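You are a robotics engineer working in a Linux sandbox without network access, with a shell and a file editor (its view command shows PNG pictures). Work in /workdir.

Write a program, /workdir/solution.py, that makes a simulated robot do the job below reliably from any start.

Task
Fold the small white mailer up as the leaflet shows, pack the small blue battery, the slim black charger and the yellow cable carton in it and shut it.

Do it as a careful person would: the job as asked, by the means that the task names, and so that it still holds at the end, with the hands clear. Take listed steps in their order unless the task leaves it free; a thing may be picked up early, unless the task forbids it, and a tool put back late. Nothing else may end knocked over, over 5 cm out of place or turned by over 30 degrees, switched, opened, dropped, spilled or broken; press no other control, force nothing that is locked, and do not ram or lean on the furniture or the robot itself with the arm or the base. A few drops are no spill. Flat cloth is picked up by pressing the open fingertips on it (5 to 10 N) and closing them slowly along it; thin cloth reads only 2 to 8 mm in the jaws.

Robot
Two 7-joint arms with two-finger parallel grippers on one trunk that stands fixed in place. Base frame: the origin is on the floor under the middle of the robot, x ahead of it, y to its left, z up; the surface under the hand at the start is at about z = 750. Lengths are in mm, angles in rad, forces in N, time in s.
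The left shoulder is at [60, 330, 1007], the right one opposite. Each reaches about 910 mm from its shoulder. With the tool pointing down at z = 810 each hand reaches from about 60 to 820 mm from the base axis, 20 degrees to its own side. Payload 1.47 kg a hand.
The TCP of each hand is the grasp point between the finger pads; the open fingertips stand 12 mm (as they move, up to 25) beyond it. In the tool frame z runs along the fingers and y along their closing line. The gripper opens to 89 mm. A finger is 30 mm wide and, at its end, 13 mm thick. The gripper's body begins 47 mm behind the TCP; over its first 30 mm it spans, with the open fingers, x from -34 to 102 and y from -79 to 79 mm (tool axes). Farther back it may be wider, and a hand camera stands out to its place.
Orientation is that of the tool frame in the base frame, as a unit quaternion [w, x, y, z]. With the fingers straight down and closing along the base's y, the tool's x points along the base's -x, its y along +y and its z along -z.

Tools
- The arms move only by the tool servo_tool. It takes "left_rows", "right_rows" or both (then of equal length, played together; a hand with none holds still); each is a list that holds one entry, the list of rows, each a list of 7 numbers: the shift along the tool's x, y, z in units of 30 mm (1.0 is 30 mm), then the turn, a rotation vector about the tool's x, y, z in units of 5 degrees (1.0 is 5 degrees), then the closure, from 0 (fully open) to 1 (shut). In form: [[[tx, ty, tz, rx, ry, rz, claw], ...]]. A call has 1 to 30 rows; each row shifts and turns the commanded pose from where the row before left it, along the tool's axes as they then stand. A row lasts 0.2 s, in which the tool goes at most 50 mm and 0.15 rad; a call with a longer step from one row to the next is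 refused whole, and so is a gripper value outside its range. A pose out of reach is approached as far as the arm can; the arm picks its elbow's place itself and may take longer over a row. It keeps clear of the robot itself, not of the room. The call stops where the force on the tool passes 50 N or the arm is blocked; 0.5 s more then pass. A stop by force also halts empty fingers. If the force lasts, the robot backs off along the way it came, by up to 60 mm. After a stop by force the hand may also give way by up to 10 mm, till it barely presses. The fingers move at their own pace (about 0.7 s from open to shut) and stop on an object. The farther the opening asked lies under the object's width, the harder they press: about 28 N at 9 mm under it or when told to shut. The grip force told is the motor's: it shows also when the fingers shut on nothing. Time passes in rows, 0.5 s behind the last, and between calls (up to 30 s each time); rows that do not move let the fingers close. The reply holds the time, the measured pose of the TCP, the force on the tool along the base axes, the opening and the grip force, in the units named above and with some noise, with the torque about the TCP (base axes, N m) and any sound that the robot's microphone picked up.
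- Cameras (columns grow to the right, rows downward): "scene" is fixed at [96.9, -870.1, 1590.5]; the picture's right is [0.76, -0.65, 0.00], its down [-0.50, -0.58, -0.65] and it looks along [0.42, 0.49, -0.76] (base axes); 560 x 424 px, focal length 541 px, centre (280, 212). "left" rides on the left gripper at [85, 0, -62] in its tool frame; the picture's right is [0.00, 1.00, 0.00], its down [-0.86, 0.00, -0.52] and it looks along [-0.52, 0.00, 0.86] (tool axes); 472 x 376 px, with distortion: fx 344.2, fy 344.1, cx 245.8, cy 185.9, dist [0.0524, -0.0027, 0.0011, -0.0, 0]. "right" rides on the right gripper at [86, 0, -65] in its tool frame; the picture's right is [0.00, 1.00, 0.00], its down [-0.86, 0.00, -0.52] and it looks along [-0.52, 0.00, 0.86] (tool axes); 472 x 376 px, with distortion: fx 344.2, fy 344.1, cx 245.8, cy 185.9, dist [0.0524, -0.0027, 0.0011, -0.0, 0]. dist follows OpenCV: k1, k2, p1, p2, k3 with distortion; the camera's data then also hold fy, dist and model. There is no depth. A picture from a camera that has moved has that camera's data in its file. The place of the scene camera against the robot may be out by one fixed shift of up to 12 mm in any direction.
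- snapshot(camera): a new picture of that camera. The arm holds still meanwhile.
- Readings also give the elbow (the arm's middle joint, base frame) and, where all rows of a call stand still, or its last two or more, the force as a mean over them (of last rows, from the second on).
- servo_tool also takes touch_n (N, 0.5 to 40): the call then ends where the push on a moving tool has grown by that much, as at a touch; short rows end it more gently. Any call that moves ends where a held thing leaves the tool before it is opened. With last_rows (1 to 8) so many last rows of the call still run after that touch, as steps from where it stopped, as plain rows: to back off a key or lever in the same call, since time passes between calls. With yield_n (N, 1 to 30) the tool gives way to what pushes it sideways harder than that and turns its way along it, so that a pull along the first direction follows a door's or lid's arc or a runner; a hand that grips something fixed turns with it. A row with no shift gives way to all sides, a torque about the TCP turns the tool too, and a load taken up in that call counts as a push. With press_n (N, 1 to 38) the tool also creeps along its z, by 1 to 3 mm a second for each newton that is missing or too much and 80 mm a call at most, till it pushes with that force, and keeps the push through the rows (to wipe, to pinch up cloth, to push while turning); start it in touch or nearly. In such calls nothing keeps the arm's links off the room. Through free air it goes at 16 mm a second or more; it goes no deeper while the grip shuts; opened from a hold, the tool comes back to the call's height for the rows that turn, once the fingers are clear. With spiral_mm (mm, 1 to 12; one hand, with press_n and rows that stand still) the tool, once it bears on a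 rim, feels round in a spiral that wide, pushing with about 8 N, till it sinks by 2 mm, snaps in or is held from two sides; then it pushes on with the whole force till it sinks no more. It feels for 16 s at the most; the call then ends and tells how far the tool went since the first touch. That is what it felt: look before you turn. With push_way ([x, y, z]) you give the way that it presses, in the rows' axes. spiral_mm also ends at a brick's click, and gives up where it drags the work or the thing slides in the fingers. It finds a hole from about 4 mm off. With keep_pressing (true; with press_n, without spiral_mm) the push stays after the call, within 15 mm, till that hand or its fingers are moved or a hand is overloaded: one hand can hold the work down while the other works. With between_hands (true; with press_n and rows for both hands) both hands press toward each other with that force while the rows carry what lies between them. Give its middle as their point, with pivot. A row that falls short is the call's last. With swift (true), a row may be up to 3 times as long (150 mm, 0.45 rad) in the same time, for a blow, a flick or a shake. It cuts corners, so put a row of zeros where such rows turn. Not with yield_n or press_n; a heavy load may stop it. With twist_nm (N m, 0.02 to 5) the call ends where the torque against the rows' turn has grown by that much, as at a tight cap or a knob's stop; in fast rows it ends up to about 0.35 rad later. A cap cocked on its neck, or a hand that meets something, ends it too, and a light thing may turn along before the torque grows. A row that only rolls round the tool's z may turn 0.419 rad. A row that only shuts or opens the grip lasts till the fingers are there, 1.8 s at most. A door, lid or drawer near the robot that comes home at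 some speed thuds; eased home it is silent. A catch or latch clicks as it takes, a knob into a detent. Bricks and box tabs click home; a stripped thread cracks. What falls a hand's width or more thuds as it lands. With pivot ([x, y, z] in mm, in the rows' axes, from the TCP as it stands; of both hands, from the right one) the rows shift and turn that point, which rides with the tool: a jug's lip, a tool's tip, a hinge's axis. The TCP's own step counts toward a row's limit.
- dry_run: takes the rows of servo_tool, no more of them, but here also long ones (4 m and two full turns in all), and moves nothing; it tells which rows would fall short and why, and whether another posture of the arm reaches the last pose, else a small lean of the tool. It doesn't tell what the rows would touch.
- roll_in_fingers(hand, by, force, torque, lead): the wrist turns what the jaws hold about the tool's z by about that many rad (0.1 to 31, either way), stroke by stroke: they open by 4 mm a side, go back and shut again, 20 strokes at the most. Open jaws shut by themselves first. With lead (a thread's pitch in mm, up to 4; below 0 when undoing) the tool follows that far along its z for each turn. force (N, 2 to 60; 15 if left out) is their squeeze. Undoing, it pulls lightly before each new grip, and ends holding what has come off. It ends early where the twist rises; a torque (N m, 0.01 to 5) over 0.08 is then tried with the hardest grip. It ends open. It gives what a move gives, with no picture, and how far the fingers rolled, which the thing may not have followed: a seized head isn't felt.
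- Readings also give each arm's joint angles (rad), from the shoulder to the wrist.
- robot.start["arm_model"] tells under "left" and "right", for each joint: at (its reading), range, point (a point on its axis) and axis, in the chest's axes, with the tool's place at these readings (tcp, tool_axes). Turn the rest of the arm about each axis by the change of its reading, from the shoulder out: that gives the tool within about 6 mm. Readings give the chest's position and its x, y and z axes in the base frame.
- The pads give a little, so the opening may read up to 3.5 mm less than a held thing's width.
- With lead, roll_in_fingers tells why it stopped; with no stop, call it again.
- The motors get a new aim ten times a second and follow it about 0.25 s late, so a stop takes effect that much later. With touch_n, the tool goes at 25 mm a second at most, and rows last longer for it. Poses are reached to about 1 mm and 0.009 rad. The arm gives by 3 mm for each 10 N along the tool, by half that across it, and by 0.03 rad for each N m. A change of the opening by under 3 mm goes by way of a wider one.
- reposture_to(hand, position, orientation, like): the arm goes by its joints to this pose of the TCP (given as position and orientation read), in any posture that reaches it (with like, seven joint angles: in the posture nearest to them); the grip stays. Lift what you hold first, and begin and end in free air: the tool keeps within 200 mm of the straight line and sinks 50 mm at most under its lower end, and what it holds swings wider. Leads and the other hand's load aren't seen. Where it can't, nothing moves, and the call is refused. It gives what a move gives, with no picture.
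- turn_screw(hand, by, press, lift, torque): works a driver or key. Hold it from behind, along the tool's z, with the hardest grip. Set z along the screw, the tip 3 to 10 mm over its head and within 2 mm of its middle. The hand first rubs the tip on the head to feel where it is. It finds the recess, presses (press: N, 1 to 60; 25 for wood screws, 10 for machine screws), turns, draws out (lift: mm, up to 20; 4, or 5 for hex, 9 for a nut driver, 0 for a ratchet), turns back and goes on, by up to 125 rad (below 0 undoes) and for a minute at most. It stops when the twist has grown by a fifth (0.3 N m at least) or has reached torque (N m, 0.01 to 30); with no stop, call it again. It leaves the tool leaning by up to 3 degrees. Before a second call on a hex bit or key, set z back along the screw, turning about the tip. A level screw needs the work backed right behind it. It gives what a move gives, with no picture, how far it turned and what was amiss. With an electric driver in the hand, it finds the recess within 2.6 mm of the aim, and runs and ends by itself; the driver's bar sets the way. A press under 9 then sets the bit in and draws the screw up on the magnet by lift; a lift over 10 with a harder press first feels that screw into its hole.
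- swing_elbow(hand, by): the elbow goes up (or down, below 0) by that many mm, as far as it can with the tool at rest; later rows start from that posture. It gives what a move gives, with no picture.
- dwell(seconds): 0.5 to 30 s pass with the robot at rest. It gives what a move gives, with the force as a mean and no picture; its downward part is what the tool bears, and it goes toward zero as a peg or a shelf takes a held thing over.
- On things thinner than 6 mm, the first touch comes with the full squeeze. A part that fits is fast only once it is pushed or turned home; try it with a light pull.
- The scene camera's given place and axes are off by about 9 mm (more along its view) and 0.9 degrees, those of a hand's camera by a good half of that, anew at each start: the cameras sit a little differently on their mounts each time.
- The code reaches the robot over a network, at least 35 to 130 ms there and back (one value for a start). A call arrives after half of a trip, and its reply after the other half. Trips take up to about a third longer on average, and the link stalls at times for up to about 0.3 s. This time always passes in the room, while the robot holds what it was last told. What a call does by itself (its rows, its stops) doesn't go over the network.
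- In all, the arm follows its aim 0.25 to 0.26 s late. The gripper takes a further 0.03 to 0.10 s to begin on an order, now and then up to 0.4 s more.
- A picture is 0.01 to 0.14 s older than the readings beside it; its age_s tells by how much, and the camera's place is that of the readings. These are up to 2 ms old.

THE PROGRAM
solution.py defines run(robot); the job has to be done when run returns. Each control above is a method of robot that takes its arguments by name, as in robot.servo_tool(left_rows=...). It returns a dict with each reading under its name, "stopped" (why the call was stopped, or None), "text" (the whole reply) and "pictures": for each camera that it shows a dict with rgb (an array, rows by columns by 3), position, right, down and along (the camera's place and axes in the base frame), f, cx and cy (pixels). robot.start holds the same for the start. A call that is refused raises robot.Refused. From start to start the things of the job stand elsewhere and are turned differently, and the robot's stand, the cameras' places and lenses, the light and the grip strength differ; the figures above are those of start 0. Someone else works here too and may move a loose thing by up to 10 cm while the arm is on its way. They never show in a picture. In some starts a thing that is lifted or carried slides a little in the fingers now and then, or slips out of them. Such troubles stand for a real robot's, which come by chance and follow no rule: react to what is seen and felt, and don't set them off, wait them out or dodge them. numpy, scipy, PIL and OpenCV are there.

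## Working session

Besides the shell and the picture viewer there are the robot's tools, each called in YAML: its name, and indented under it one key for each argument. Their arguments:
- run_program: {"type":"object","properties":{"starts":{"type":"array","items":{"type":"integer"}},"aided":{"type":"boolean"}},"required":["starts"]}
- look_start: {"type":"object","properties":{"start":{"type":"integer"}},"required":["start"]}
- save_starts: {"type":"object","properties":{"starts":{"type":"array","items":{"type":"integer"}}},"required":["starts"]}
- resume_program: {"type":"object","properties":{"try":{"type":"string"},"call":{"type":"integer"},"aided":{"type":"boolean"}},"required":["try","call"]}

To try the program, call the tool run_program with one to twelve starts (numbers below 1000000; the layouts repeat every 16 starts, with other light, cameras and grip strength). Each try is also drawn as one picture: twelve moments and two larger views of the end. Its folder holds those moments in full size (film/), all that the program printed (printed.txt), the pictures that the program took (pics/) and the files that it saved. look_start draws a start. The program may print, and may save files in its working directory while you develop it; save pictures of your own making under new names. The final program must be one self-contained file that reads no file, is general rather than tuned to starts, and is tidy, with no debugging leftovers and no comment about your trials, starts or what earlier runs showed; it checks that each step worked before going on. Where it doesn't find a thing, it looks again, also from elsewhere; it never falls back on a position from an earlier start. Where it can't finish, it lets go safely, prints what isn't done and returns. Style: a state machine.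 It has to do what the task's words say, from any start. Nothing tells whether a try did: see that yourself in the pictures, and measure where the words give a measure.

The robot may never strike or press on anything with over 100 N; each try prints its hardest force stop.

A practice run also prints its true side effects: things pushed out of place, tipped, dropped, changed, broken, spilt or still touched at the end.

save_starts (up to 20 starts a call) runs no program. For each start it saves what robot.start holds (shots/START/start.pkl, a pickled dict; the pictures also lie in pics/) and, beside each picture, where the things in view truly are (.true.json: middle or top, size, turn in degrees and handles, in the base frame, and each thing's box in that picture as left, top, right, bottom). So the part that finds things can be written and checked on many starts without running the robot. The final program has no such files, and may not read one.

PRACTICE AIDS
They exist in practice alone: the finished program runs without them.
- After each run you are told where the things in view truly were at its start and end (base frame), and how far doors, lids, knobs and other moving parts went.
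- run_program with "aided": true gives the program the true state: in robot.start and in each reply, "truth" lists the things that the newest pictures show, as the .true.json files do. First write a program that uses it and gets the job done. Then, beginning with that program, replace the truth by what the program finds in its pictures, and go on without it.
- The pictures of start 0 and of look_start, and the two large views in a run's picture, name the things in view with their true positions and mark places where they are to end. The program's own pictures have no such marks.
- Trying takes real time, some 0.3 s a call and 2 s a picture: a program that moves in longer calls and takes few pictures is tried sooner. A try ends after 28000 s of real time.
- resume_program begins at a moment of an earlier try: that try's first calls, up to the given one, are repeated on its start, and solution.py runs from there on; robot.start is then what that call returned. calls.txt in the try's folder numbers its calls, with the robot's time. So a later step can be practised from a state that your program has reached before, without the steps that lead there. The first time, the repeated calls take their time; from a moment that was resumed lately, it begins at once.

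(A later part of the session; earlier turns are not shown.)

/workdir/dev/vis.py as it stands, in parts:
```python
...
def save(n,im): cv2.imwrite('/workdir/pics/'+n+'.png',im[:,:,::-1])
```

View /workdir/pics/a.png

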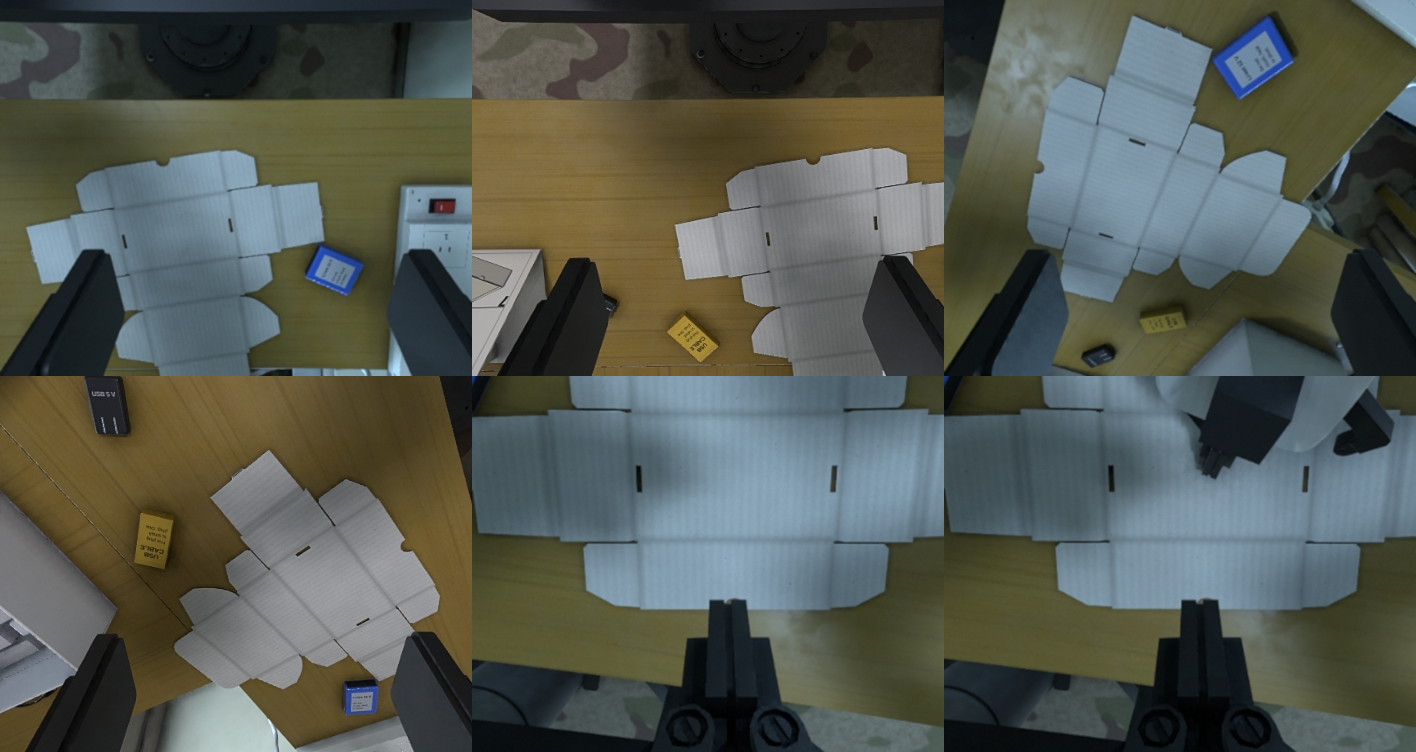

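```bash
cd /workdir; cat dev/far.py | head -30; python3 - <<'E'
from PIL import Image
import numpy as np, glob
for n in ['003_left','004_right','009_left','014_left','022_left']:
    a=np.asarray(Image.open(f'runs/096_start223/pics/{n}.png').convert('RGB'),float)+2
    pale=a[...,2]/a[...,1]; wood=(pale<0.62)&(a[...,1]>30)
    rg=(a[...,0]/a[...,1])
    card=(pale>0.85)&(a[...,1]>100)
    print(n,'wood r/g',np.percentile(rg[wood],[10,50,90]).round(2),'b/g',np.percentile(pale[wood],[10,50,90]).round(2),'card r/g',np.median(rg[card]).round(2),'b/g',np.median(pale[card]).round(2))
E
```

```text
import sys,pickle,glob,importlib.util,numpy as np,itertools
spec=importlib.util.spec_from_file_location('s',sys.argv[1]); S=importlib.util.module_from_spec(spec); spec.loader.exec_module(S)
globals().update({k:v for k,v in vars(S).items() if not k.startswith('__')})
class R_:
    start=pickle.load(open(sorted(glob.glob('/workdir/shots/*/start.pkl'))[0],'rb')); Refused=KeyError
job=Job(R_()); job.edge=380; job.hands.frame=job.home=Frame(449,76,-90)
job.loose={CHARGER:Frame(836,25,65),CARTON:Frame(789,-208,58),BATTERY:Frame(681,348,87)}; job.fence={t.name:-250 for t in job.loose}
thing=CHARGER; start=job.loose[thing]
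003_left wood r/g [0.99 1.01 1.02] b/g [0.57 0.59 0.61] card r/g 0.83 b/g 1.11
004_right wood r/g [1.17 1.19 1.22] b/g [0.52 0.56 0.6 ] card r/g 0.99 b/g 1.01
009_left wood r/g [0.98 1.   1.02] b/g [0.55 0.59 0.61] card r/g 0.83 b/g 1.11
014_left wood r/g [0.97 1.01 1.02] b/g [0.57 0.59 0.62] card r/g 0.83 b/g 1.11
022_left wood r/g [0.97 1.01 1.02] b/g [0.57 0.59 0.61] card r/g 0.83 b/g 1.11
```

```bash
cd /workdir; sed -n 330,720p dev/c_job.py
```

```text
        up = mirrored(self.hands.risen(hand, 150), SIDE[hand])
        camera, goal = lean_and_camera(up.R)[1], lean_and_camera(way.R)[1]
        if abs(wrap(goal - camera)) < 50:
            return [up, way]
        return [up, tip_at((160, -30, 175), grip(camera)), tip_at((170, -20, 175), grip(goal)), way]

    # ------------------------------------------------------------ front and back wall

    def carry_path(self):
        """The places on the way to the work place: the blank is turned near the table's edge, where there is room."""
        start, goal = self.hands.frame, self.home
        turn = wrap(goal.yaw - start.yaw)
        if abs(turn) < 45:
            return [Frame(*(vec(*start) + t * vec(goal.x - start.x, goal.y - start.y, turn))) for t in (0, 0.5, 1)]
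        return [start] + [Frame(max(goal.x, 400.), goal.y + math.copysign(20, turn), start.yaw + t * turn)
                          for t in np.linspace(0, 1, 2 + int(abs(turn) / 18))] + [goal]

    def plan(self):
        """Shares out the work on the flat blank so that the arms keep clear of their limits and of each other."""
        frame, options = self.hands.frame, []

        def trial(hand, side, *ways):
            tried = [self.ease(hand, frame, mirrored(way, side)) for way in ways]
            return min(ease for ease, _ in tried), [arm for _, arm in tried]

        for worker, side in itertools.product(HANDS, (-1, 1)):
            holds = {azimuth: trial(OTHER[worker], side, holding(ON_FLOOR, azimuth, 0),
                                    holding(ON_BACK_WALL, azimuth, 0))
                     for azimuth in (95, 110, 130, 150)}
            lifts = {lift: trial(worker, side, corner((22, -118, 0), grip(lift[0]), Y), on_front_wall(lift, 21, 48),
                                 on_front_wall(lift, 140, 55)) for lift in LIFTS}
            for pinch in (0, 180):
                way = jaws(Stance(1, 50, 7, pinch, 0, 0), 0)
                pinching = trial(worker, side, way, moved(way, 0, 43, 83))
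                carrying = min(self.ease(worker, place, mirrored(self.aloft(way), side))[0]
                               for place in self.carry_path())
                for (azimuth, hold), (lift, lifting) in itertools.product(holds.items(), lifts.items()):
                    margins = (hold[0], lifting[0], pinching[0], carrying, gap(hold[1][1], pinching[1][1]),
                               min(gap(hold[1][0], arm) for arm in lifting[1]))
                    unusual = 2 * (side != SIDE[worker]) + LIFTS.index(lift) + abs(azimuth - 110) / 20
                    options.append((tightness(*margins) + 100 * unusual, Plan(worker, side, azimuth, lift, pinch)))
                    self.dbg = getattr(self, 'dbg', {}); self.dbg[options[-1]] = np.round(margins) #D
        log('plan', min(options)[1], self.dbg[min(options)]) #D
        return min(options)[1]

    @staticmethod
    def aloft(way):
        """The pinching hand's pose for carrying, tipped so that the blank does not droop."""
        return moved(turned(way, vec(0, -CREASE, 0), rot(X, 16)), 0, 0, 48)

    def over_blank(self, plan, spot, target, camera):
        """Takes one hand over the spot that it is to hold, and the other to where it sees the target best."""
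        hands, holder, frame = self.hands, OTHER[plan.worker], self.hands.frame
        hold = mirrored(holding(spot, plan.azimuth, 25), plan.side)
        above = hands.in_reach(holder, drawn_back(hold, 110))
        arms = [self.ease(holder, frame, way)[1] for way in (hold, above)]

        def cost(way):
            ease, arm = self.ease(plan.worker, frame, way)
            return tightness(ease, *(gap(arm, other) - 20 for other in arms)) + 5000 * (1 + (way.R @ GAZE)[2])

        views = [hands.in_reach(plan.worker, mirrored(viewing(target, grip(camera, *lean), 300), plan.side))
                 for lean in [(0, 0)] + [(azimuth, 20) for azimuth in range(camera + 90, camera + 271, 45)]]
        hands.travel({holder: [above], plan.worker: [min(views, key=cost)]})

    def approach_blank(self, plan, spot, target):
        """One hand presses the blank down at a spot, and the other looks whether it is still there."""
        hands, holder = self.hands, OTHER[plan.worker]
        self.over_blank(plan, spot, target, plan.lift[0])
        self.look(plan.worker)
        hands.move(holder, mirrored(holding(spot, plan.azimuth, 30), plan.side))
        self.land(holder, mirrored(holding(spot, plan.azimuth, CARD), plan.side), 30, above=14)
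        hands.say('held') #D
        if self.look(plan.worker)[1] > 12:
            raise Trouble('the blank has been moved')

    def lever(self, plan):
        """Pushes on the front wall's edge and lifts it by friction.  Returns the angle that it reached."""
        hands, worker, holder, push = self.hands, plan.worker, OTHER[plan.worker], 14.
        way = mirrored(corner((22, -CREASE - WALL - 4, 0), grip(plan.lift[0]), Y), plan.side)
        hands.move(worker, moved(way, 0, -4, 45), moved(way, 0, 0, 18), moved(way, 0, 0, 5),
                   slow(moved(way, 0, 0, -0.6), 2))
        for _ in range(8):
            height = hands.tip(worker)[2]
            lift = 0.7 if hands.force(worker)[2] > 2.5 else 0.3 - height if height > 0.5 else 0.
            hands.go({worker: [hands.aim(worker, (0, 3.5, lift), rows=2)],
                      holder: [hands.bearing(holder, vec(0, 3 - 0.4 * hands.force(worker)[1], 32))]})
            hands.say('push') #D
            if hands.mock: return 50. #D
            if -hands.force(worker)[1] > 0.7 * push:
                break
        else:
            return 0.
        start, angle = hands.tip(worker), 0.
        for count in range(14):
            out, further = rot(X, -angle) @ -Y, rot(X, -angle - min(4 + 3.5 * count, 12, 52 - angle)) @ -Y
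            shift = (WALL - push / 1.6) * (further - out) - out * np.clip((push - hands.force(worker) @ out) / 2, -3, 4)
            hands.move(worker, hands.aim(worker, shift, rows=3))
            hands.say('up', [worker]) #D
            if hands.force(worker) @ out < push / 4:
                break
            _, forward, up = hands.tip(worker) - start
            angle = heading((WALL - forward, up))
            if angle > 48:
                break
        return angle

    def fold_front_wall(self):
        hands, plan = self.hands, self.plan()
        worker, holder = plan.worker, OTHER[plan.worker]
        self.approach_blank(plan, ON_FLOOR, (10, -70, 0))
        if self.angles.get('front', 0.) < 15:
            angle = self.lever(plan)
            self.angles['front'] = max(0., 0.585 * (angle - 14))
            hands.move(worker, hands.aim(worker, (0, -25, 12), rows=2))
            if angle < 38:
                raise Trouble('the front wall slipped off the fingers')
        path = [mirrored(on_front_wall(plan.lift, angle, np.interp(angle, (72, 130), (46, 55))), plan.side)
                for angle in np.linspace(21, 130, 14)]
        hands.move(worker, moved(path[0], 0, -12, 30), moved(path[0], 0, -12, 0))
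        hands.say('behind', fw=21) #D
        hands.move(worker, *path)
        hands.say('over', fw=130) #D
        for down in (12, 6, 5, 5):
            hands.move(worker, hands.aim(worker, (0, 1, -down), rows=3))
            hands.say('down', fw=146) #D
            if hands.force(worker)[2] > 19:
                break
        pressed = hands.force(worker)[2]
        hands.move(worker, slow(path[-1], 2), path[-4], path[-7], path[-9], moved(path[-9], 0, -10, 42))
        hands.move(holder, hands.unloaded(holder, 3 * Z, rows=4), drawn_back(hands.unloaded(holder, 20 * Z), 60))
        hands.say('rest', fw=80) #D
        if pressed < 5 and not hands.mock:
            raise Trouble('the front wall was not under the fingers')
        self.angles['front'] = 74.

    def take_blank(self, plan):
        stance = Stance(plan.side, 50, 7, plan.pinch, 0, 0)
        if not self.held:
            self.over_blank(plan, ON_BACK_WALL, (20, -10, 10), plan.pinch)
            self.look(plan.worker)
            self.pinch(plan.worker, stance)

    def break_back_crease(self):
        """Lifts the floor while the back wall is held down, so that the lid will stand off the table."""
        hands, plan = self.hands, self.plan()
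        worker, holder = plan.worker, OTHER[plan.worker]
        self.take_blank(plan)
        hands.move(holder, mirrored(holding(ON_BACK_WALL, plan.azimuth, 25), plan.side))
        self.land(holder, mirrored(holding(ON_BACK_WALL, plan.azimuth, CARD), plan.side), 25)
        way = hands.aim(worker)
        arc = {angle: moved(way, 0, 2 * CREASE * (1 - cosd(angle)), 2 * CREASE * sind(angle)) for angle in range(55)}
        hands.move(worker, *(arc[angle] for angle in (5, 11, 17, 23, 29, 35, 42, 48, 54, 54)))
        hands.say('reverse') #D
        self.check_hold()
        hands.move(worker, *(arc[angle] for angle in (45, 36, 28, 20)))
        hands.go({holder: [hands.aim(holder, 20 * Z, rows=3),
                           hands.in_reach(holder, drawn_back(hands.aim(holder, 60 * Z), 100))],
                  worker: [slow(arc[20], 3), slow(arc[0], 2)]})
        hands.say('let go', bw=19) #D
        self.angles['back'] = 19.

    def carry(self):
        """Carries the blank by its front wall to where both hands reach all of it."""
        hands = self.hands
        if not self.held:
            self.take_blank(self.plan())
        worker, path = self.held.hand, self.carry_path()
        aside = mirrored(tip_at((260, 30, 230), grip(10)), SIDE[OTHER[worker]])
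        hands.travel({OTHER[worker]: [hands.risen(OTHER[worker], 200), self.within(self.home, aside)]})
        way = hands.aim(worker)
        hands.move(worker, slow(self.aloft(way), 4))
        hands.say('lifted', [worker]) #D
        for place in path[1:]:
            hands.frame = place
            hands.move(worker, self.aloft(way), step=25, turn=0.08)
            self.check_hold()
        hands.move(worker, slow(way, 5))
        hands.say('carried', [worker]) #D
        self.release()
        self.angles['tipped'] = 15.

    def fold_back_wall(self):
        """The left hand lifts the lid by its end and folds the back wall over while the right holds the blank down."""
        hands = self.hands
        hold = holding((170, 0), 0, CARD)

        def at(angle, radius, back=0.):
            def wall(radius):
                return vec(-10, CREASE + back, CARD / 2) + rot(X, angle) @ vec(0, radius, -CARD / 2)
            R = rot(X, np.interp(angle, (22, 70), (12, 0))) @ grip(90, 0, 15)
            return corner(wall(radius) if angle > 90 else wall(217) - (217 - radius) * Z, R, -Y)

        self.travel({RIGHT: self.by_way_of_side(RIGHT, drawn_back(hold, 150)),
                     LEFT: self.by_way_of_side(LEFT, viewing((0, 40, 10), grip(10, 0, 0), 340))})
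        self.look(LEFT)
        if norm(hands.frame.origin - self.home.origin) > 35 or abs(wrap(hands.frame.yaw - SQUARE)) > 12:
            raise Trouble('the blank is not at the work place', back_to='carry the blank')
        hands.move(RIGHT, moved(hold, 0, 0, 25))
        self.land(RIGHT, hold, 28)
        self.angles['tipped'] = 0.
        if self.look(LEFT)[1] > 12:
            raise Trouble('the blank has been moved')
        if self.angles['back'] < 11:
            raise Trouble('the lid lies on the table', back_to='break the back crease')
        start = self.angles['back'] + 3
        first = at(start, 190, 22)
        self.travel({LEFT: [moved(first, 0, 0, 120)]})
        self.own(LEFT, first)
        hands.say('behind') #D
        up = [at(angle, 190) for angle in np.linspace(start, 118, 17)]
        down = [at(*point) for point in ((124, 175), (128, 150), (131, 125), (132, 100), (132, 78), (132, 55))]
        self.own(LEFT, *up)
        hands.say('118', bw=118) #D
        self.own(LEFT, *down)
        hands.say('132', bw=132) #D
        for angle in (143, 150, 156, 161, 165, 168, 171, 174, 177):
            self.own(LEFT, slow(at(angle, 56), 3))
            _, v, z = hands.tip(LEFT)
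            hands.say('down', bw=150) #D
            if hands.force(LEFT)[2] > 27 or heading((CREASE - v + TIP[0], z - 5)) < 24:
                break
        pressed = hands.force(LEFT)[2]
        self.own(LEFT, slow(down[-1], 2), *down[-2::-1], up[-1])
        hands.say('118', bw=118) #D
        self.own(LEFT, *(at(angle, 190) for angle in (108, 98, 88, 78, 70)), at(70, 245),
                 tip_at((100, 70, 250), grip(110)))
        hands.move(RIGHT, hands.unloaded(RIGHT, 3 * Z, rows=4), drawn_back(hands.unloaded(RIGHT, 20 * Z), 100))
        hands.say('rest', bw=80) #D
        if pressed < 8 and not hands.mock:
            raise Trouble('the back wall was not under the fingers')
        self.angles.update({'back': 86., 'left back ear': -15., 'right back ear': -15.})
        self.home = self.home._replace(x=max(self.home.x, 380.))   # hands that work from the side need more room

    # ------------------------------------------------------------ ears, wings and sides

    def swing_in(self, hand, at, start=0):
        """Folds an upright panel right round against its wall, from where it springs back to square."""
        self.own(hand, at(start, clear=27),
                 *(at(angle) for angle in (*range(start, 160, 12), 160, 165, 170, 174, 174, 174)))
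        resistance = abs(self.hands.force(hand)[1])
        self.hands.say('round %.1f' % resistance) #D
        self.own(hand, *(at(angle) for angle in (155, 135, 115, 95, 85)), at(85, out=48))
        self.hands.say('rest') #D
        if resistance < 1.2 and not self.hands.mock:
            raise Trouble('the fingers felt no card')

    def fold_ears(self, hand):
        self.hold(OTHER[hand], low=hand == LEFT, swing=True)
        for name, at in (('front', behind_front_ear), ('back', behind_back_ear)):
            if self.angles.get(f'{hand} {name} ear', 0.) < 60:
                start = at(0, 34, 30)
                above = [tip_at((165, -30, 110), start.R)] if self.hands.tip(hand)[2] > 100 else []
                self.travel({hand: above + [start]})
                self.swing_in(hand, at)
                self.angles[f'{hand} {name} ear'] = 88.
                self.hands.say('ear', [], **{hand[0] + name[0] + 'e': 88}) #D
                self.follow()
        self.angles['back'] = 65.
        self.own(hand, behind_front_ear(48, 30, 20))
        self.swing_in(hand, behind_front_ear, 48)   # the hand may have brushed it out again

    def raise_side(self, hand):
        """Tips the mailer to get a finger under the side's end, and lifts the side upright."""
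        hands, holder, R = self.hands, OTHER[hand], from_the_side(-10, 56)

        def at(u, z):
            return mirrored(corner((u, -18, z), R, Z), SIDE[hand])

        def under(angle):
            radius = np.interp(angle, (30, 80), (112, 106))
            return at(*(vec(88.2, CARD / 2, 0) + radius * flat(angle) + CARD / 2 * flat(angle - 90))[:2])

        down = hands.unloaded(holder, rows=4)
        up = turned(down, vec(88 * SIDE[holder], 0, -2), rot(Y, 10 * SIDE[holder]))
        hands.go({hand: [at(190, 70), at(245, 55), at(245, 30)], holder: [down, moved(up, 0, 0, 1)]})
        hands.say('aloft') #D
        hands.move(hand, at(198, 30))
        hands.go({hand: [under(angle) for angle in (17, 20, 23, 26, 29)], holder: [slow(down, 5)]})
        hands.say('lifted', **{hand[0] + 'ow': 25}) #D
        hands.move(holder, hands.bearing(holder, 14 * Z))
        self.follow()
        hands.move(hand, *(under(angle) for angle in (36, 44, 52, 60, 69, 77, 86, 94)))
        hands.say('raised', **{hand[0] + 'ow': 88}) #D
        self.own(hand, over_side(97, 99, 30, camera=175), over_side(99, 99, 12, camera=200),
                 over_side(97, 99, 12, camera=255))
        hands.say('turned') #D

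    def roll_over(self, hand):
        """The inner finger rolls the raised side over the ears while the outer one catches the outer wall."""
        self.own(hand, over_side(84, 99, 16), over_side(72, 96, 21), over_side(62, 89, 24),
                 *(over_side(57, 83, 24, width) for width in (0, 12, 25, 38, 48, 48)), over_side(51, 75, 23, 48, 2),
                 over_side(48, 66.5, 19, 48, 2))
        self.hands.say('opened', **{hand[0] + 'wt': 60}) #D

    def roll_over_again(self, hand):
        """Brings back a side that has sprung out.  Its creases are soft now, so the outer finger has to lead."""
        def at(u, z, lean=50, width=80):
            return over_side(u - width * cosd(lean), z + width * sind(lean), lean, width, 2)

        self.travel({hand: self.by_way_of_side(hand, at(215, 90))})
        self.own(hand, at(215, 40), at(175, 38), at(140, 35), at(120, 38), at(105, 40), at(93, 40))
        self.hands.say('caught') #D
        self.own(hand, at(92, 40, 42, 72), at(92, 40, 35, 64), at(92, 41, 28, 56), at(92, 42, 22, 50))
        self.hands.say('opened', **{hand[0] + 'wt': 60}) #D

    def lower_inner_wall(self, hand):
        self.own(hand, *(over_side(*point, 48, 2) for point in ((45, 56, 13), (43, 45, 8))))
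        self.hands.say('over', **{hand[0] + 'wt': 90, hand[0] + 'iw': 30}) #D
        self.own(hand, *(over_side(91 - width, z, lean, width, 2)
                         for width, z, lean in ((45, 33, 4), (43, 21, 0), (41, 9, 0))))
        self.hands.say('low', **{hand[0] + 'iw': 60}) #D
        for outwards in (3, 5):
            if self.hands.force(hand)[2] < 14:
                break
            self.own(hand, *(over_side(91 + outwards - width, z, 0, width, 3)
                             for width, z in ((49, 32), (46, 20), (44, 9))))
            self.hands.say('low again') #D

    def squeeze_side(self, hand):
        """Fingers astride the side shut it and bear down on it, so that its tab enters the floor's slot."""
        def at(width, z, rows=2):
            return tip_at((min(91 - width / 2, SIDE_WALL), -12, z), grip(270), width, rows)

        hands = self.hands
        self.own(hand, at(34, 10, 1), at(27, 10, 1), at(20, 10), at(16, 9.5))
        for _ in range(3):
            self.own(hand, at(12.5, 9), at(9.4, 8.3), at(6.3, 7.6), at(3.2, 7), at(0, 6.3, 3))
            hands.say('squeezed', **{hand[0] + 'iw': 90}) #D
            squeezed = hands.width(hand)
            self.own(hand, at(3.2, 6), at(6.4, 5.5, 3), at(9.6, 5.3))
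            hands.say('sq eased') #D
            if 'click' in hands.heard or hands.mock:
                break
            self.own(hand, at(12.8, 5.5), slow(at(12.8, 9), 3))
        u, v, z = hands.tip(hand)
        self.own(hand, *(tip_at((abs(u) - max(0, width - 26) / 2, v, z + up), grip(270), width)
                         for width, up in ((14, 0.5), (26, 1), (30, 2), (30, 3), (30, 32), (30, 75))))
        if not 6.5 < squeezed < 13 and not hands.mock:
            raise Trouble('the side wall was not in the fingers')

    def seat_tab(self, hand):
        """Presses on top of the side wall until its tab is right home."""
        hands, way = self.hands, tip_at((SIDE_WALL, -8, RIM), grip(270))
        self.own(hand, slow(moved(way, 0, 0, 24), 2), slow(moved(way, 0, 0, 4), 2))
        for _ in range(6):
            hands.move(hand, hands.aim(hand, -4 * Z, rows=2))
            hands.say('press') #D
            if hands.mock: break #D
            if hands.force(hand)[2] > 13:
                break
        height = hands.tip(hand)[2]
        hands.move(hand, hands.aim(hand, 70 * Z, rows=3))
        if abs(height - RIM) > 4:
            raise Trouble('the side wall does not stand')

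    def stand_back_wall(self, hand):
        """The side only rolls over a back wall that stands upright; a push on the wing stands it up."""
        R = from_the_side(-22)
        self.travel({hand: [tip_at((165, 30, 115), R)]})
        self.own(hand, *(tip_at((u, v, 105), R, rows=rows) for u, v, rows in (
            (160, 125, 1), (112, 125, 1), (112, 95, 1), (112, 75, 1),
            (112, 55, 2), (112, 68, 2), (112, 90, 1), (170, 90, 1))))
        self.hands.say('stood', bw=86) #D
        self.angles['back'] = 86.

    def fold_side(self, hand):
        hands = self.hands
        view = self.hold(OTHER[hand], low=True)
        creases = [f'{hand} {name}' for name in ('outer', 'top', 'inner')]
        shut = {**self.angles, **dict.fromkeys(creases, 90.), 'front': 86., 'back': 86., 'lid': 1., 'tipped': 0.}
        unfolded = dict.fromkeys(creases, 0.)
        if self.angles.get(creases[0]) and self.eyes.stands_out(view, hands.frame, shut, unfolded) < 0.4:
            self.roll_over_again(hand)
        else:
            hands.heard = ''
            self.angles.update(unfolded)
            if self.angles['back'] < 83 or hand == LEFT:
                self.stand_back_wall(hand)
            self.raise_side(hand)
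            self.angles = shut
            self.roll_over(hand)
        self.lower_inner_wall(hand)
        self.squeeze_side(hand)
        self.seat_tab(hand)
        if 'click' not in hands.heard and not hands.mock:
            raise Trouble('the tab did not click')

    def fold_wing(self, hand):
        R = from_the_side(-10)
        self.hold(OTHER[hand], swing=True)
```

```bash
cd /workdir; sed -n 720,1122p dev/c_job.py
```

```text
        self.hold(OTHER[hand], swing=True)
        self.travel({hand: [tip_at((170, -10, 125), R), behind_wing(0, 50, 28)]})
        self.swing_in(hand, behind_wing)
        angles = {**self.angles, f'{hand} wing': 90.}
        self.hands.say('wing', **{hand[0] + 'lw': 90}) #D
        self.travel({hand: [tip_at((150, 0, 170), R), FROM_BESIDE]})
        if self.eyes.stands_out(self.eyes.view(hand), self.hands.frame, angles, {f'{hand} wing': 20.}) > 0.5:
            raise Trouble('the wing still stands out')
        self.angles = angles

    # ------------------------------------------------------------ packing

    def obstacles(self, thing, place, mailer):
        """The mailer, the other things, and whatever may stand beyond the things on the right and at the back."""
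        far = 2000.
        others = [(frame, (-other.width / 2, -other.length / 2, 0), (other.width / 2, other.length / 2, other.height))
                  for other, frame in self.loose.items() if other is not thing]
        beyond = [(BASE, (max(self.edge + 455, place.x + 35), -far, 0), (far, far, 130)),
                  (BASE, (self.edge + 200, -far, 0), (far, self.fence[thing.name], 270))]
        return open_mailer(mailer) + others + beyond

    def room(self, hand, thing, place, way):
        """The least margin of a hand that comes down to a thing, and of its arm."""
        obstacles, path = self.obstacles(thing, place, self.hands.frame), [*descent(way), way]
        margins = [clearance(place.world(way.p), place.axes @ way.R, FULL_OPENING * (1 - way.claw), obstacles)
                   for way in path]
        (high, _), (low, arm) = (self.ease(hand, place, way) for way in path[::2])
        forearm = min(distances(np.linspace(*arm[:2], 9), cuboid).min() for cuboid in open_mailer(self.hands.frame))
        return min(*margins, high, low, forearm - 50)

    def best_grasp(self, hand, thing, place):
        """The margin and the pose of the better grasp across a thing's width."""
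        ways = [tip_at((0, 0, thing.height - 10), grip(camera, camera, 10), thing.width + 24) for camera in (90, 270)]
        return max(((self.room(hand, thing, place, way), way) for way in ways), key=lambda option: option[0])

    def park(self, *hands):
        """Takes hands to their own sides, higher than the lid."""
        self.travel({hand: [mirrored(self.hands.risen(hand, 150), SIDE[hand]),
                            tip_at((220, 10, OVER_LID), grip(250))] for hand in hands})

    def seek_things(self, *shapes):
        """Finds the things that are not packed yet.  Other shapes than the flat ones can be allowed."""
        shapes += tuple(thing for thing in (BATTERY, CHARGER, CARTON) if thing not in self.packed)
        self.park(*HANDS)
        frame, found = self.hands.frame, {shape.name: (0.58, None, None) for shape in shapes}
        for x, y, lean, depth in ((150, 170, 0, 200), (70, 260, 10, 200), (190, 110, 15, 245),
                                  (-20, 200, 20, 200), (160, 110, 30, 200)):
            views = self.views_from({
                hand: tip_at((frame.x + x, frame.y - side * y, 300), grip(180 - 15 * side, 0, lean), FULL_OPENING)
                for hand, side in SIDE.items()})
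            self.hands.keep('seek', views, frame=tuple(self.hands.frame), edge=self.edge) #D
            for shape in shapes:
                score, place = max(self.eyes.find_thing([view], shape, (self.edge + depth, view.eye[1]), 280)
                                   for view in views)
                self.hands.saw(shape, score, place); log('      height', shape.height) #D
                inside = all(abs(frame.local(place.origin)[:2]) < (80, CREASE))
                if score > found[shape.name][0] and not inside:
                    found[shape.name] = score, shape, place
            if all(score > 0.68 for score, _, _ in found.values()):
                break
        self.loose = {shape: place for _, shape, place in found.values() if shape}
        for shape, place in self.loose.items():
            self.fence[shape.name] = min(self.fence.get(shape.name, math.inf), place.y - 40, frame.y - 250)

    def hand_for(self, thing):
        """Chooses the hand on a thing's side, and parks the other."""
        hand = LEFT if self.loose.get(thing, self.home).y > self.hands.frame.y else RIGHT
        self.park(OTHER[hand])
        return hand

    def approach(self, hand, thing, way):
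        """Goes near a way in a thing's frame and finds the thing anew.  Returns the way in the mailer's frame."""
        before = self.loose[thing]
        self.hands.travel({hand: descent(self.within(before, way))})
        views = [self.eyes.view(hand)]
        score, place = self.eyes.find_thing(views, thing, before, 45)
        self.hands.saw(thing, score, place); self.hands.keep('closer', views, frame=tuple(before), thing=thing.name) #D
        place = place._replace(yaw=before.yaw + wrap(2 * (place.yaw - before.yaw)) / 2)
        if score < 0.45 or norm(place.origin - before.origin) > 20 or abs(place.yaw - before.yaw) > 20:
            missed, self.missed = self.missed, before
            if norm(missed.origin - before.origin) > 6:
                raise Trouble(f'the {thing.name} is not where it was')
            place = before   # a new search has found it there again, so it is the close view that misleads
        self.loose[thing] = place
        return self.within(place, way)

    def free_places(self, hand, thing, mailer):
        """Rated places where a thing can be grasped, and to which the way is free with the mailer standing as given."""
        start, goals = self.loose[thing], []
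        obstacles = self.obstacles(thing, start, mailer)
        for distance, azimuth in itertools.product((45, 85, 125, 165, 205), range(60, 301, 20)):
            path = start.origin + np.linspace(0.25, 1, 4)[:, None] * distance * flat(azimuth)
            goal = Frame(*path[-1, :2], start.yaw)
            margin = min(min(distances(path, cuboid).min() for cuboid in obstacles) - thing.length / 2, 15)
            if margin > -10 and goal.x > self.edge + 60:
                goals.append((min(margin, self.best_grasp(hand, thing, goal)[0]) - distance / 20, goal))
        if not goals:
            raise Trouble(f'the {thing.name} is hemmed in')
        return top_rated(goals, 12)

    def plan_drag(self, hand, thing, goals):
        """Chooses a goal and a pose on top of a thing for which the arm has room.  To reach far, the hand leans far."""
        def rating(place, lean, way):
            margin = self.room(hand, thing, place, way)
            return min(3 * margin, margin / 2, 10) - lean / 4

        poses = [(lean, corner((0, 0, thing.height), grip(azimuth + 180 * (lean > 30), azimuth, lean), -Z))
                 for lean in range(15, 66, 10) for azimuth in range(0, 360, 15)]
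        poses = top_rated([(rating(self.loose[thing], *pose), *pose) for pose in poses], 10)
        options = [(merit + min(first, rating(goal, lean, way)), goal, way)
                   for merit, goal in goals for first, lean, way in poses]
        return max(options, key=lambda option: option[0])[1:]

    def drag(self, hand, thing, goals):
        """Presses on top of a thing and drags it to one of some places."""
        hands, (goal, way) = self.hands, self.plan_drag(hand, thing, goals)
        log('drag', thing.name, np.round(self.loose[thing]), np.round(goal), 'lean', round(math.degrees(norm(lean_and_camera(way.R)[0]))), [round(self.room(hand, thing, place, way)) for place in (self.loose[thing], goal)]) #D
        way = self.approach(hand, thing, way)
        hands.move(hand, slow(drawn_back(way, 40), 4))
        self.land(hand, way, 8, above=12)
        shift = (goal.origin - self.loose[thing].origin) @ hands.frame.axes
        hands.move(hand, hands.aim(hand, shift), step=8)
        hands.say('dragged', [hand]) #D
        hands.move(hand, hands.aim(hand, 15 * Z, rows=2), *clenched(descent(hands.aim(hand))[::-1]))
        self.loose[thing] = goal._replace(yaw=self.loose[thing].yaw)

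    def drag_clear(self, hand, thing):
        """Frees a thing that is too far off or hemmed in.  If the mailer is in the way, it is held aside meanwhile."""
        place, mailer = self.loose[thing], self.hands.frame
        if min(distances(place.origin[None], cuboid)[0] for cuboid in open_mailer(mailer)) > 30:
            self.drag(hand, thing, self.free_places(hand, thing, mailer))
            return
        self.hold(OTHER[hand])
        self.park(hand)
        aside = self.home._replace(y=self.home.y + 140 * SIDE[hand])
        goals = self.free_places(hand, thing, aside)
        self.shift_to(aside)
        try:
            self.drag(hand, thing, goals)
        finally:
            self.rise(hand)
            self.shift_to(self.home)
        self.release()
        self.park(OTHER[hand])

    def grasps(self, hand, thing):
        return abs(self.hands.width(hand) - thing.width + 1) < 4 or self.hands.mock

    def check_grasp(self, hand, thing):
        if not self.grasps(hand, thing):
            raise Trouble(f'the {thing.name} is not in the fingers')

    def pick(self, hand, thing):
        """Grasps a thing.  Returns the grasp in the frame of the place where it lay."""
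        hands = self.hands
        if self.best_grasp(hand, thing, self.loose[thing])[0] < 5:
            self.drag_clear(hand, thing)
        margin, grasp = self.best_grasp(hand, thing, self.loose[thing])
        log('grasp', thing.name, round(margin), round(heading((self.loose[thing].axes @ grasp.R)[:, 0]))) #D
        if margin < -5:
            raise Trouble(f'there is no room to grasp the {thing.name}')
        way = self.approach(hand, thing, grasp)
        hands.move(hand, drawn_back(way, 22))
        if hands.move(hand, way, step=5, touch_n=4):
            raise Trouble(f'the fingers met the top of the {thing.name}')
        grasp = tip_at(grasp.p + grasp.R[:, 2] * tip_length(grasp.claw), grasp.R, thing.width)._replace(claw=1.)
        shut = self.within(self.loose[thing], grasp)
        hands.move(hand, slow(shut, 3), slow(shut, 2))
        hands.say('gripped', [hand]) #D
        self.check_grasp(hand, thing)
        return grasp

    def lay_flat(self, thing):
        """Tilts a thing that stands on its edge, to the side with more room, until it lies down by itself."""
        hand = self.hand_for(thing)
        grasp = moved(self.pick(hand, thing), 0, 0, 3)
        tilted = max((turned(grasp, side * thing.width / 2 * X, rot(Y, 38 * side)) for side in (-1, 1)),
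                     key=lambda way: self.room(hand, thing, self.loose[thing], way))
        self.hands.move(hand, *(self.within(self.loose[thing], way) for way in (grasp, slow(tilted, 8))))
        self.hands.say('tilted', [hand]) #D
        self.rise(hand)

    def locate(self, thing):
        """Searches for a thing.  If it has fallen and stands on its edge, it is laid flat."""
        shapes, self.handled = on_edge(thing) if self.handled is thing else [], None
        self.seek_things(*shapes)
        for shape in shapes:
            if shape in self.loose:
                self.lay_flat(shape)
                self.seek_things()

    def lift(self, hand, thing, grasp):
        shut = self.within(self.loose[thing], grasp)
        self.hands.move(hand, slow(moved(shut, 0, 0, 30), 2), *clenched(descent(shut)[::-1]))
        self.check_grasp(hand, thing)

    def put_back(self, hand, thing, grasp):
        hands, shut = self.hands, self.within(self.loose[thing], grasp)
        hands.travel({hand: [hands.risen(hand, OVER_LID), *clenched(descent(shut)), drawn_back(shut, 25)]})
        hands.move(hand, shut, step=5, touch_n=3)

    def look_inside(self, hand):
        """Looks straight down into the mailer."""
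        way = viewing((0, 35, 10), grip(270, 90, 20), 360)
        self.hands.travel({hand: [way._replace(claw=self.hands.claw[hand])]})
        return self.look(hand)

    def put(self, hand, thing, u, push):
        """Sets the held thing down in the mailer at `u`, and pushes it on to one side."""
        hands, R = self.hands, grip(270, 270, 10)

        def at(u, z, width, rows=1):
            return tip_at((u, 3, z), R, width, rows)

        def held(z):
            return at(u, z, thing.width)._replace(claw=1.)

        before = hands.frame
        if self.look_inside(hand)[1] < 8:   # the held thing hides much, so only a clear change counts
            hands.frame = before
        self.check_grasp(hand, thing)
        # For the thing that goes between the others, the fingers stay above these.
        low = thing.height - 10 + CARD if push else CHARGER.height + CARD + 4.5
        hands.move(hand, moved(held(OVER_LID), 0, -25, 0), held(130), held(90))
        hands.move(hand, held(low), step=5, touch_n=4)
        hands.say('down', [hand]) #D
        height = max(low, hands.tip(hand)[2])
        if height > 48:
            raise Trouble(f'something is in the way of the {thing.name}')
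        ways = [at(u, height, thing.width + 8, 4), at(u, max(height, 30), thing.width + 8, 2)]
        if push and height < low + 10:
            inner, last = u - push * (thing.width / 2 + 15), push * (60.5 - thing.width)
            ways += [at(inner, 30, 0, 3), at(inner, 12, 0, 2), at(last, 12, 0, 6), at(last - 6 * push, 14, 0)]
        hands.move(hand, *ways, drawn_back(slow(ways[-1], 2), 90),
                   moved(drawn_back(ways[-1], 90), 0, -10, OVER_LID - 100))

    def pack(self, thing, u, push):
        self.release()
        if thing not in self.loose:
            self.locate(thing)
        hand, self.handled = self.hand_for(thing), thing
        if thing in self.loose:   # else it may have slipped from the fingers into the mailer
            grasp = self.pick(hand, thing)
            if not push:
                faces = [place.x - math.copysign(other.width / 2, place.x) for other, place in self.packed.items()]
                u = np.clip(sum(faces) / 2, -10, 10)
            try:
                self.lift(hand, thing, grasp)
                self.put(hand, thing, u, push)
            except (Trouble, self.robot.Refused):
                if self.grasps(hand, thing):
                    self.put_back(hand, thing, grasp)
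                raise
            del self.loose[thing]
        score, place = self.eyes.find_thing(self.look_inside(hand)[:1], thing, self.hands.frame, 70, packed=True)
        self.hands.saw(thing, score, place) #D
        frame = self.hands.frame
        u, v, _ = frame.local(place.origin)
        if score < 0.5 or abs(v) > CREASE - thing.width / 2 + 5:
            raise Trouble(f'the {thing.name} is not to be seen in the mailer')
        self.packed[thing] = Frame(u, v, wrap(2 * (place.yaw - frame.yaw)) / 2)
        log('packed', np.round(self.packed[thing])) #D

    # ------------------------------------------------------------ the lid

    def lean_on_wall(self):
        """The right hand holds the mailer down by the top of its side wall, clear of the lid."""
        if self.hands.mock and self.angles.get('flap'): return #D
        if self.hands.force(RIGHT)[2] > 10:
            return
        if not self.angles.get('flap'):   # once folded, the flap hangs over the front wall
            self.hold(LEFT)
        way = corner((85.5, 0, RIM), grip(175, -5, 82), -Z)
        self.travel({RIGHT: [moved(way, 50, 0, 70)]})
        self.own(RIGHT, moved(way, 30, 0, 22), moved(way, 0, 0, 10), slow(way, 2))
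        self.hands.press(RIGHT, 22)
        self.hands.say('leaning') #D
        if abs(self.hands.tip(RIGHT)[2] - RIM - TIP[0]) > 5 and not self.hands.mock:
            self.lost = True
            raise Trouble('the side wall is not under the fingers')
        self.release()
        self.travel({LEFT: [tip_at((150, -30, 170), grip(180, 0, 30))]})

    def fold_flap(self):
        """The left hand pinches the flap from its side and rolls it over.  It first draws a leaning lid back."""
        def at(lid, flap, width=0., u=46):
            return tip_at(on_lid(lid, flap, 33) + vec(u, 1, 0), rot(X, lid + flap) @ grip(0, 0, 90), width)

        self.lean_on_wall()
        start = (self.angles['lid'], self.angles['flap']) if self.angles.get('flap') else (0, 0)
        self.travel({LEFT: [tip_at((190, 20, 200), grip(90, 0, 45)), at(0, 0, 50, 150),
                            at(*start, 50, 150), at(*start, 50, 100)]})
        self.own(LEFT, at(*start, 50), *(at(*start, width) for width in (30, 15, 0, 0, 0)))
        self.hands.say('pinched') #D
        if not 1.2 < self.hands.width(LEFT) < 6 and not self.hands.mock:
            raise Trouble('the flap is not in the fingers')
        if start[0] > 20:
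            self.own(LEFT, *(at(lid, start[1]) for lid in np.linspace(start[0], -25, 10)), at(-10, start[1]))
            self.hands.say('drawn back') #D
        self.own(LEFT, *(at(0, flap) for flap in np.arange(92, start[1], -7.7)[::-1]))
        self.hands.say('flap', tf=90) #D
        self.own(LEFT, *(at(0, flap) for flap in np.linspace(85, 48, 6)),
                 at(0, 48, 12), at(0, 48, 24), at(0, 48, 24), at(0, 48, 24, 110))
        self.hands.say('let go', tf=45) #D
        self.angles.update(lid=0., flap=45.)

    def shut_lid(self):
        """Fingers astride the crease fold the flap under and steer it in behind the front wall; then they press."""
        hands = self.hands

        def astride(lid, flap, along=35, steepest=-30.):
            front, rear = on_lid(lid, flap, along, CARD / 2), on_lid(lid, flap, -34, 3.5)
            tilt, width = rot(X, max(steepest, heading((rear - front)[1:]))), min(56., norm(rear - front))
            return tip_at(front + tilt @ Y * width / 2 - 6 * X, tilt @ grip(180), width, 2)

        def on_top(lid, tilt, width=0., back=34., rows=2):
            """The rear finger is on the lid."""
            R = rot(X, tilt)
            return tip_at(on_lid(lid, 0, -back, CARD / 2) - R @ Y * width / 2 - 6 * X, R @ grip(180), width, rows)

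        if self.angles['lid'] > 20:
            self.fold_flap()
        self.lean_on_wall()
        above = moved(astride(-7, 46, steepest=-20.), 0, 0, 35)
        self.travel({LEFT: [moved(above, 130, 0, 0)]})
        self.own(LEFT, above, moved(astride(-7, 46), 0, 0, 10))
        hands.say('above') #D
        self.own(LEFT, *(astride(*angles) for angles in ((0, 53), (7, 63), (12, 76), (16, 90), (20, 104), (30, 109))))
        hands.say('under', l=25, tf=110) #D
        if hands.force(LEFT)[2] > 10 or hands.tip(LEFT)[2] > 135:
            raise Trouble('the fingers slid off the flap')
        self.angles.update(lid=45., flap=52.)   # as they spring back unless the flap gets in
        self.own(LEFT, *(astride(*angles) for angles in (
            (42, 110), (52, 110), (57, 110), (61, 110), (66, 107), (70, 103, 27), (74, 97, 20), (77, 91, 15))))
        hands.say('steered', l=72, tf=105) #D
        self.own(LEFT, on_top(77, 5, 48), on_top(77, -10, 50), on_top(77, -20, 50),
                 *(on_top(77, -20, width, rows=1) for width in (35, 18, 0, 0)))
        hands.say('on top', l=76, tf=100) #D
        for lid in (84, 88, 92, 95, 98, 101):
            self.own(LEFT, on_top(lid, min(0, lid - 92), back=26))
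            hands.say(f'lid {lid}', l=min(lid, 90), tf=90) #D
            if hands.force(LEFT)[2] > (12 if hands.tip(LEFT)[2] < RIM + 2 else 6):
                break
        height = hands.tip(LEFT)[2]
        hands.move(LEFT, hands.aim(LEFT, 12 * Z, rows=4), hands.aim(LEFT, 90 * Z, rows=3))
        hands.move(RIGHT, hands.aim(RIGHT, 25 * Z, rows=3), hands.aim(RIGHT, (60, 0, 70), rows=2))
        hands.say('free') #D
        if height > RIM + 1 and not hands.mock:
            raise Trouble('the lid does not go down')
        self.travel({LEFT: [viewing((0, 0, RIM), grip(175, 0, 75), 300)],
                     RIGHT: [tip_at((220, 0, 180), grip(175, 0, 30))]})
        shut = {**self.angles, 'back': 90., 'lid': 90., 'flap': 90.}
        hands.say('end') #D
        if self.eyes.stands_out(self.eyes.view(LEFT), hands.frame, shut, {'lid': 68.}) > 0.5:
            raise Trouble('the lid has sprung open')


STEPS = (
    ('find the mailer', Job.survey),
    ('fold the front wall', Job.fold_front_wall),
    ('break the back crease', Job.break_back_crease),
    ('carry the blank', Job.carry),
    ('fold the back wall', Job.fold_back_wall),
    ('fold the right ears', Job.fold_ears, RIGHT),
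    ('fold the left ears', Job.fold_ears, LEFT),
    ('fold the left side', Job.fold_side, LEFT),
    ('fold the right side', Job.fold_side, RIGHT),
    ('pack the charger', Job.pack, CHARGER, -17., -1),
    ('pack the cable carton', Job.pack, CARTON, 15., 1),
    ('pack the battery', Job.pack, BATTERY, 0., 0),
    ('fold the left wing', Job.fold_wing, LEFT),
    ('fold the right wing', Job.fold_wing, RIGHT),
    ('fold the flap', Job.fold_flap),
    ('shut the lid', Job.shut_lid))
TRIES = 8


def run(robot):
    job, names = Job(robot), [step[0] for step in STEPS]
    state, failures = 0, dict.fromkeys(names, 0)
    while state < len(STEPS):
        name, step, *arguments = STEPS[state]
        log('==', name, 'cpu %.0f' % time.process_time()) #D
        if name == STOP: return #D
        try:
            if job.lost:
                job.survey()
            step(job, *arguments)
            state += 1
        except (Trouble, robot.Refused) as trouble:
            print(f'Trouble in "{name}": {trouble}')
            log('TROUBLE', trouble); job.hands.say('trouble') #D
            failures[name] += 1
            job.loose = {}
            try:
                job.withdraw()
            except (Trouble, robot.Refused):
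                failures[name] = TRIES
            if failures[name] >= TRIES:
                print('Not done: ' + ', '.join(names[state:]))
                return
            state = names.index(getattr(trouble, 'back_to', None) or name)
    print('The mailer is folded, packed and shut.')
```

```bash
cd /workdir; ls runs | wc -l; ls shots | wc -l; cat > dev/cast.py <<'E'
from PIL import Image
import numpy as np, glob, cv2, os
seen={}
for d in sorted(glob.glob('runs/*_start*')):
    s=int(d.split('start')[-1].split('_')[0]) if d.split('start')[-1].split('_')[0].isdigit() else None
    if s is None: continue
    for h in ('left','right'):
        f=f'{d}/pics/000_{h}.png'
        g=sorted(glob.glob(f'{d}/pics/00[34]_{h}.png'))
        if g and (s,h) not in seen: seen[s,h]=g[0]
rows=[]
for (s,h),f in seen.items():
    a=cv2.GaussianBlur(np.asarray(Image.open(f).convert('RGB'),np.float32),(0,0),0.7)+2
    pale=a[...,2]/a[...,1]; rg=a[...,0]/a[...,1]; g=a[...,1]
    wood=(pale<0.66)&(g>30)
    if wood.sum()<3000: print('nowood',s,h); continue
    lv=np.median(g[wood])
    card=(pale>0.76)&(g>1.15*lv)&(g<250)
    if card.sum()<2000: print('nocard',s,h,f); continue
    rows.append((s,h=='left',np.median(rg[wood]),np.median(pale[wood]),np.median(rg[card]),np.median(pale[card]),lv,np.median(g[card])))
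r=np.array(rows); np.save('dev/cast.npy',r); print(len(r))
for i,n in enumerate(['wood r/g','wood b/g','card r/g','card b/g','wood g','card g']):
    print(n,np.percentile(r[:,2+i],[0,2,10,50,90,98,100]).round(2))
print('ratio r',np.percentile(r[:,2]/r[:,4],[0,2,10,50,90,98,100]).round(2))
print('ratio b',np.percentile(r[:,3]/r[:,5],[0,2,10,50,90,98,100]).round(2))
o=np.argsort(r[:,2]); print(r[o[:8]].round(2)); o=np.argsort(-r[:,3]); print(r[o[:6]].round(2)); o=np.argsort(r[:,5]); print(r[o[:6]].round(2))
E
python3 -c "
import numpy as np; np.set_printoptions(suppress=True,linewidth=150); exec(open('dev/cast.py').read())"
```

```text
236
16
nocard 233 right runs/096_start233/pics/004_right.png
86
wood r/g [1.01 1.07 1.16 1.22 1.27 1.34 1.4 ]
wood b/g [0.46 0.47 0.49 0.52 0.56 0.57 0.61]
card r/g [0.83 0.89 0.96 1.   1.05 1.12 1.12]
card b/g [0.87 0.87 0.9  0.95 0.99 1.01 1.11]
wood g [ 67.92  70.43  77.78  94.17 106.92 121.25 137.91]
card g [101.47 110.52 120.36 145.07 170.97 187.53 209.72]
ratio r [1.15 1.17 1.19 1.21 1.22 1.24 1.26]
ratio b [0.51 0.52 0.53 0.55 0.57 0.58 0.59]
[[223.     1.     1.01   0.61   0.83   1.11  92.87 135.46]
 [212.     1.     1.03   0.56   0.86   1.    98.79 186.68]
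 [158.     1.     1.09   0.55   0.9    1.   104.53 160.36]
 [163.     1.     1.13   0.53   0.93   0.99  88.55 132.88]
 [246.     0.     1.14   0.51   0.95   0.95 118.84 176.81]
 [189.     0.     1.15   0.52   0.94   0.96 104.98 153.26]
 [163.     0.     1.16   0.55   0.96   0.99 102.12 149.49]
 [156.     1.     1.16   0.53   0.96   0.98  91.33 161.4 ]]
[[223.     1.     1.01   0.61   0.83   1.11  92.87 135.46]
 [233.     1.     1.17   0.58   0.98   1.01 118.99 189.52]
 [193.     0.     1.16   0.57   0.97   1.01 117.46 178.98]
 [223.     0.     1.19   0.57   0.99   1.01  97.68 143.62]
 [200.     0.     1.18   0.57   0.99   0.96 110.24 150.19]
 [197.     0.     1.17   0.57   0.98   0.95 122.95 172.16]]
[[192.     1.     1.4    0.46   1.12   0.87  81.79 129.91]
 [186.     0.     1.34   0.5    1.11   0.87 103.43 155.22]
 [205.     1.     1.25   0.47   1.02   0.88  93.81 138.93]
 [230.     1.     1.26   0.5    1.07   0.88  83.89 120.49]
 [205.     0.     1.24   0.49   1.02   0.89  94.45 136.09]
 [177.     1.     1.26   0.47   1.03   0.89  84.23 124.2 ]]
```

```bash
cd /workdir; cat runs/096_start228/printed.txt; ls runs/096_start228/pics/*.png | sed 's/.*\///' | tail -75 | tr '\n' ' '; echo; cat runs/096_start230/printed.txt;  ls runs/096_start230/pics/*.png | sed 's/.*\///' | tail -40 | tr '\n' ' '; ls runs/*/*.pkl | sed 's/.*\///; s/[0-9_]*//g' | sort | uniq -c; ls runs/*/*.pkl | cut -d/ -f2 | sort -u | wc -l; df -h /workdir | tail -1
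```

```text
Trouble in "pack the cable carton": there was nothing under the fingers
Trouble in "pack the battery": the small blue battery is not in the fingers
Trouble in "pack the battery": the arm stopped (stopped (left hand): the held thing left the tool; the commanded pose is now the measured one)
Trouble in "pack the battery": the small blue battery is not to be seen in the mailer
Trouble in "pack the battery": the small blue battery is not to be seen in the mailer
Trouble in "pack the battery": the small blue battery is not to be seen in the mailer
Trouble in "pack the battery": the small blue battery is not to be seen in the mailer
Trouble in "pack the battery": the small blue battery is not to be seen in the mailer
Trouble in "pack the battery": the small blue battery is not to be seen in the mailer
Not done: pack the battery, fold the left wing, fold the right wing, fold the flap, shut the lid
291_right.png 297_right.png 306_right.png 313_right.png 318_right.png 323_left.png 336_left.png 337_right.png 343_left.png 354_left.png 355_right.png 358_left.png 359_right.png 362_left.png 363_right.png 367_left.png 368_right.png 371_left.png 372_right.png 375_right.png 380_left.png 381_right.png 384_left.png 385_right.png 388_left.png 389_right.png 393_left.png 394_right.png 397_left.png 398_right.png 401_right.png 406_left.png 407_right.png 410_left.png 411_right.png 414_left.png 415_right.png 419_left.png 420_right.png 423_left.png 424_right.png 427_right.png 432_left.png 433_right.png 436_left.png 437_right.png 440_left.png 441_right.png 445_left.png 446_right.png 449_left.png 450_right.png 453_right.png 458_left.png 459_right.png 462_left.png 463_right.png 466_left.png 467_right.png 470_left.png 471_right.png 475_left.png 476_right.png 479_right.png 484_left.png 485_right.png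 488_left.png 489_right.png 492_left.png 493_right.png 496_left.png 497_right.png 500_left.png 501_right.png 505_right.png 
Trouble in "fold the right side": the tab did not click
Trouble in "fold the right side": the tab did not click
Trouble in "fold the right side": the tab did not click
Trouble in "fold the right side": the tab did not click
Trouble in "fold the right side": the arm stopped (out of reach)
Trouble in "fold the right side": the arm stopped (out of reach)
Trouble in "fold the right side": the tab did not click
Trouble in "fold the right side": the arm stopped (out of reach)
Not done: fold the right side, pack the charger, pack the cable carton, pack the battery, fold the left wing, fold the right wing, fold the flap, shut the lid
000_left.png 000_right.png 000_scene.png 003_left.png 004_right.png 009_left.png 010_right.png 014_right.png 022_right.png 050_right.png 077_left.png 084_left.png 111_left.png 119_right.png 141_right.png 148_left.png 165_left.png 202_left.png 209_right.png 246_left.png 254_right.png 296_left.png 304_right.png 347_left.png 355_right.png 398_left.png 405_right.png 429_left.png 437_right.png 462_left.png 470_right.png 510_left.png 517_right.png     403 closer.pkl
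      2 data.pkl
      3 dry.pkl
   1771 look.pkl
    171 seek.pkl
     90 survey.pkl
91
/dev/vda        252G  4.1G   78G   6% /
```

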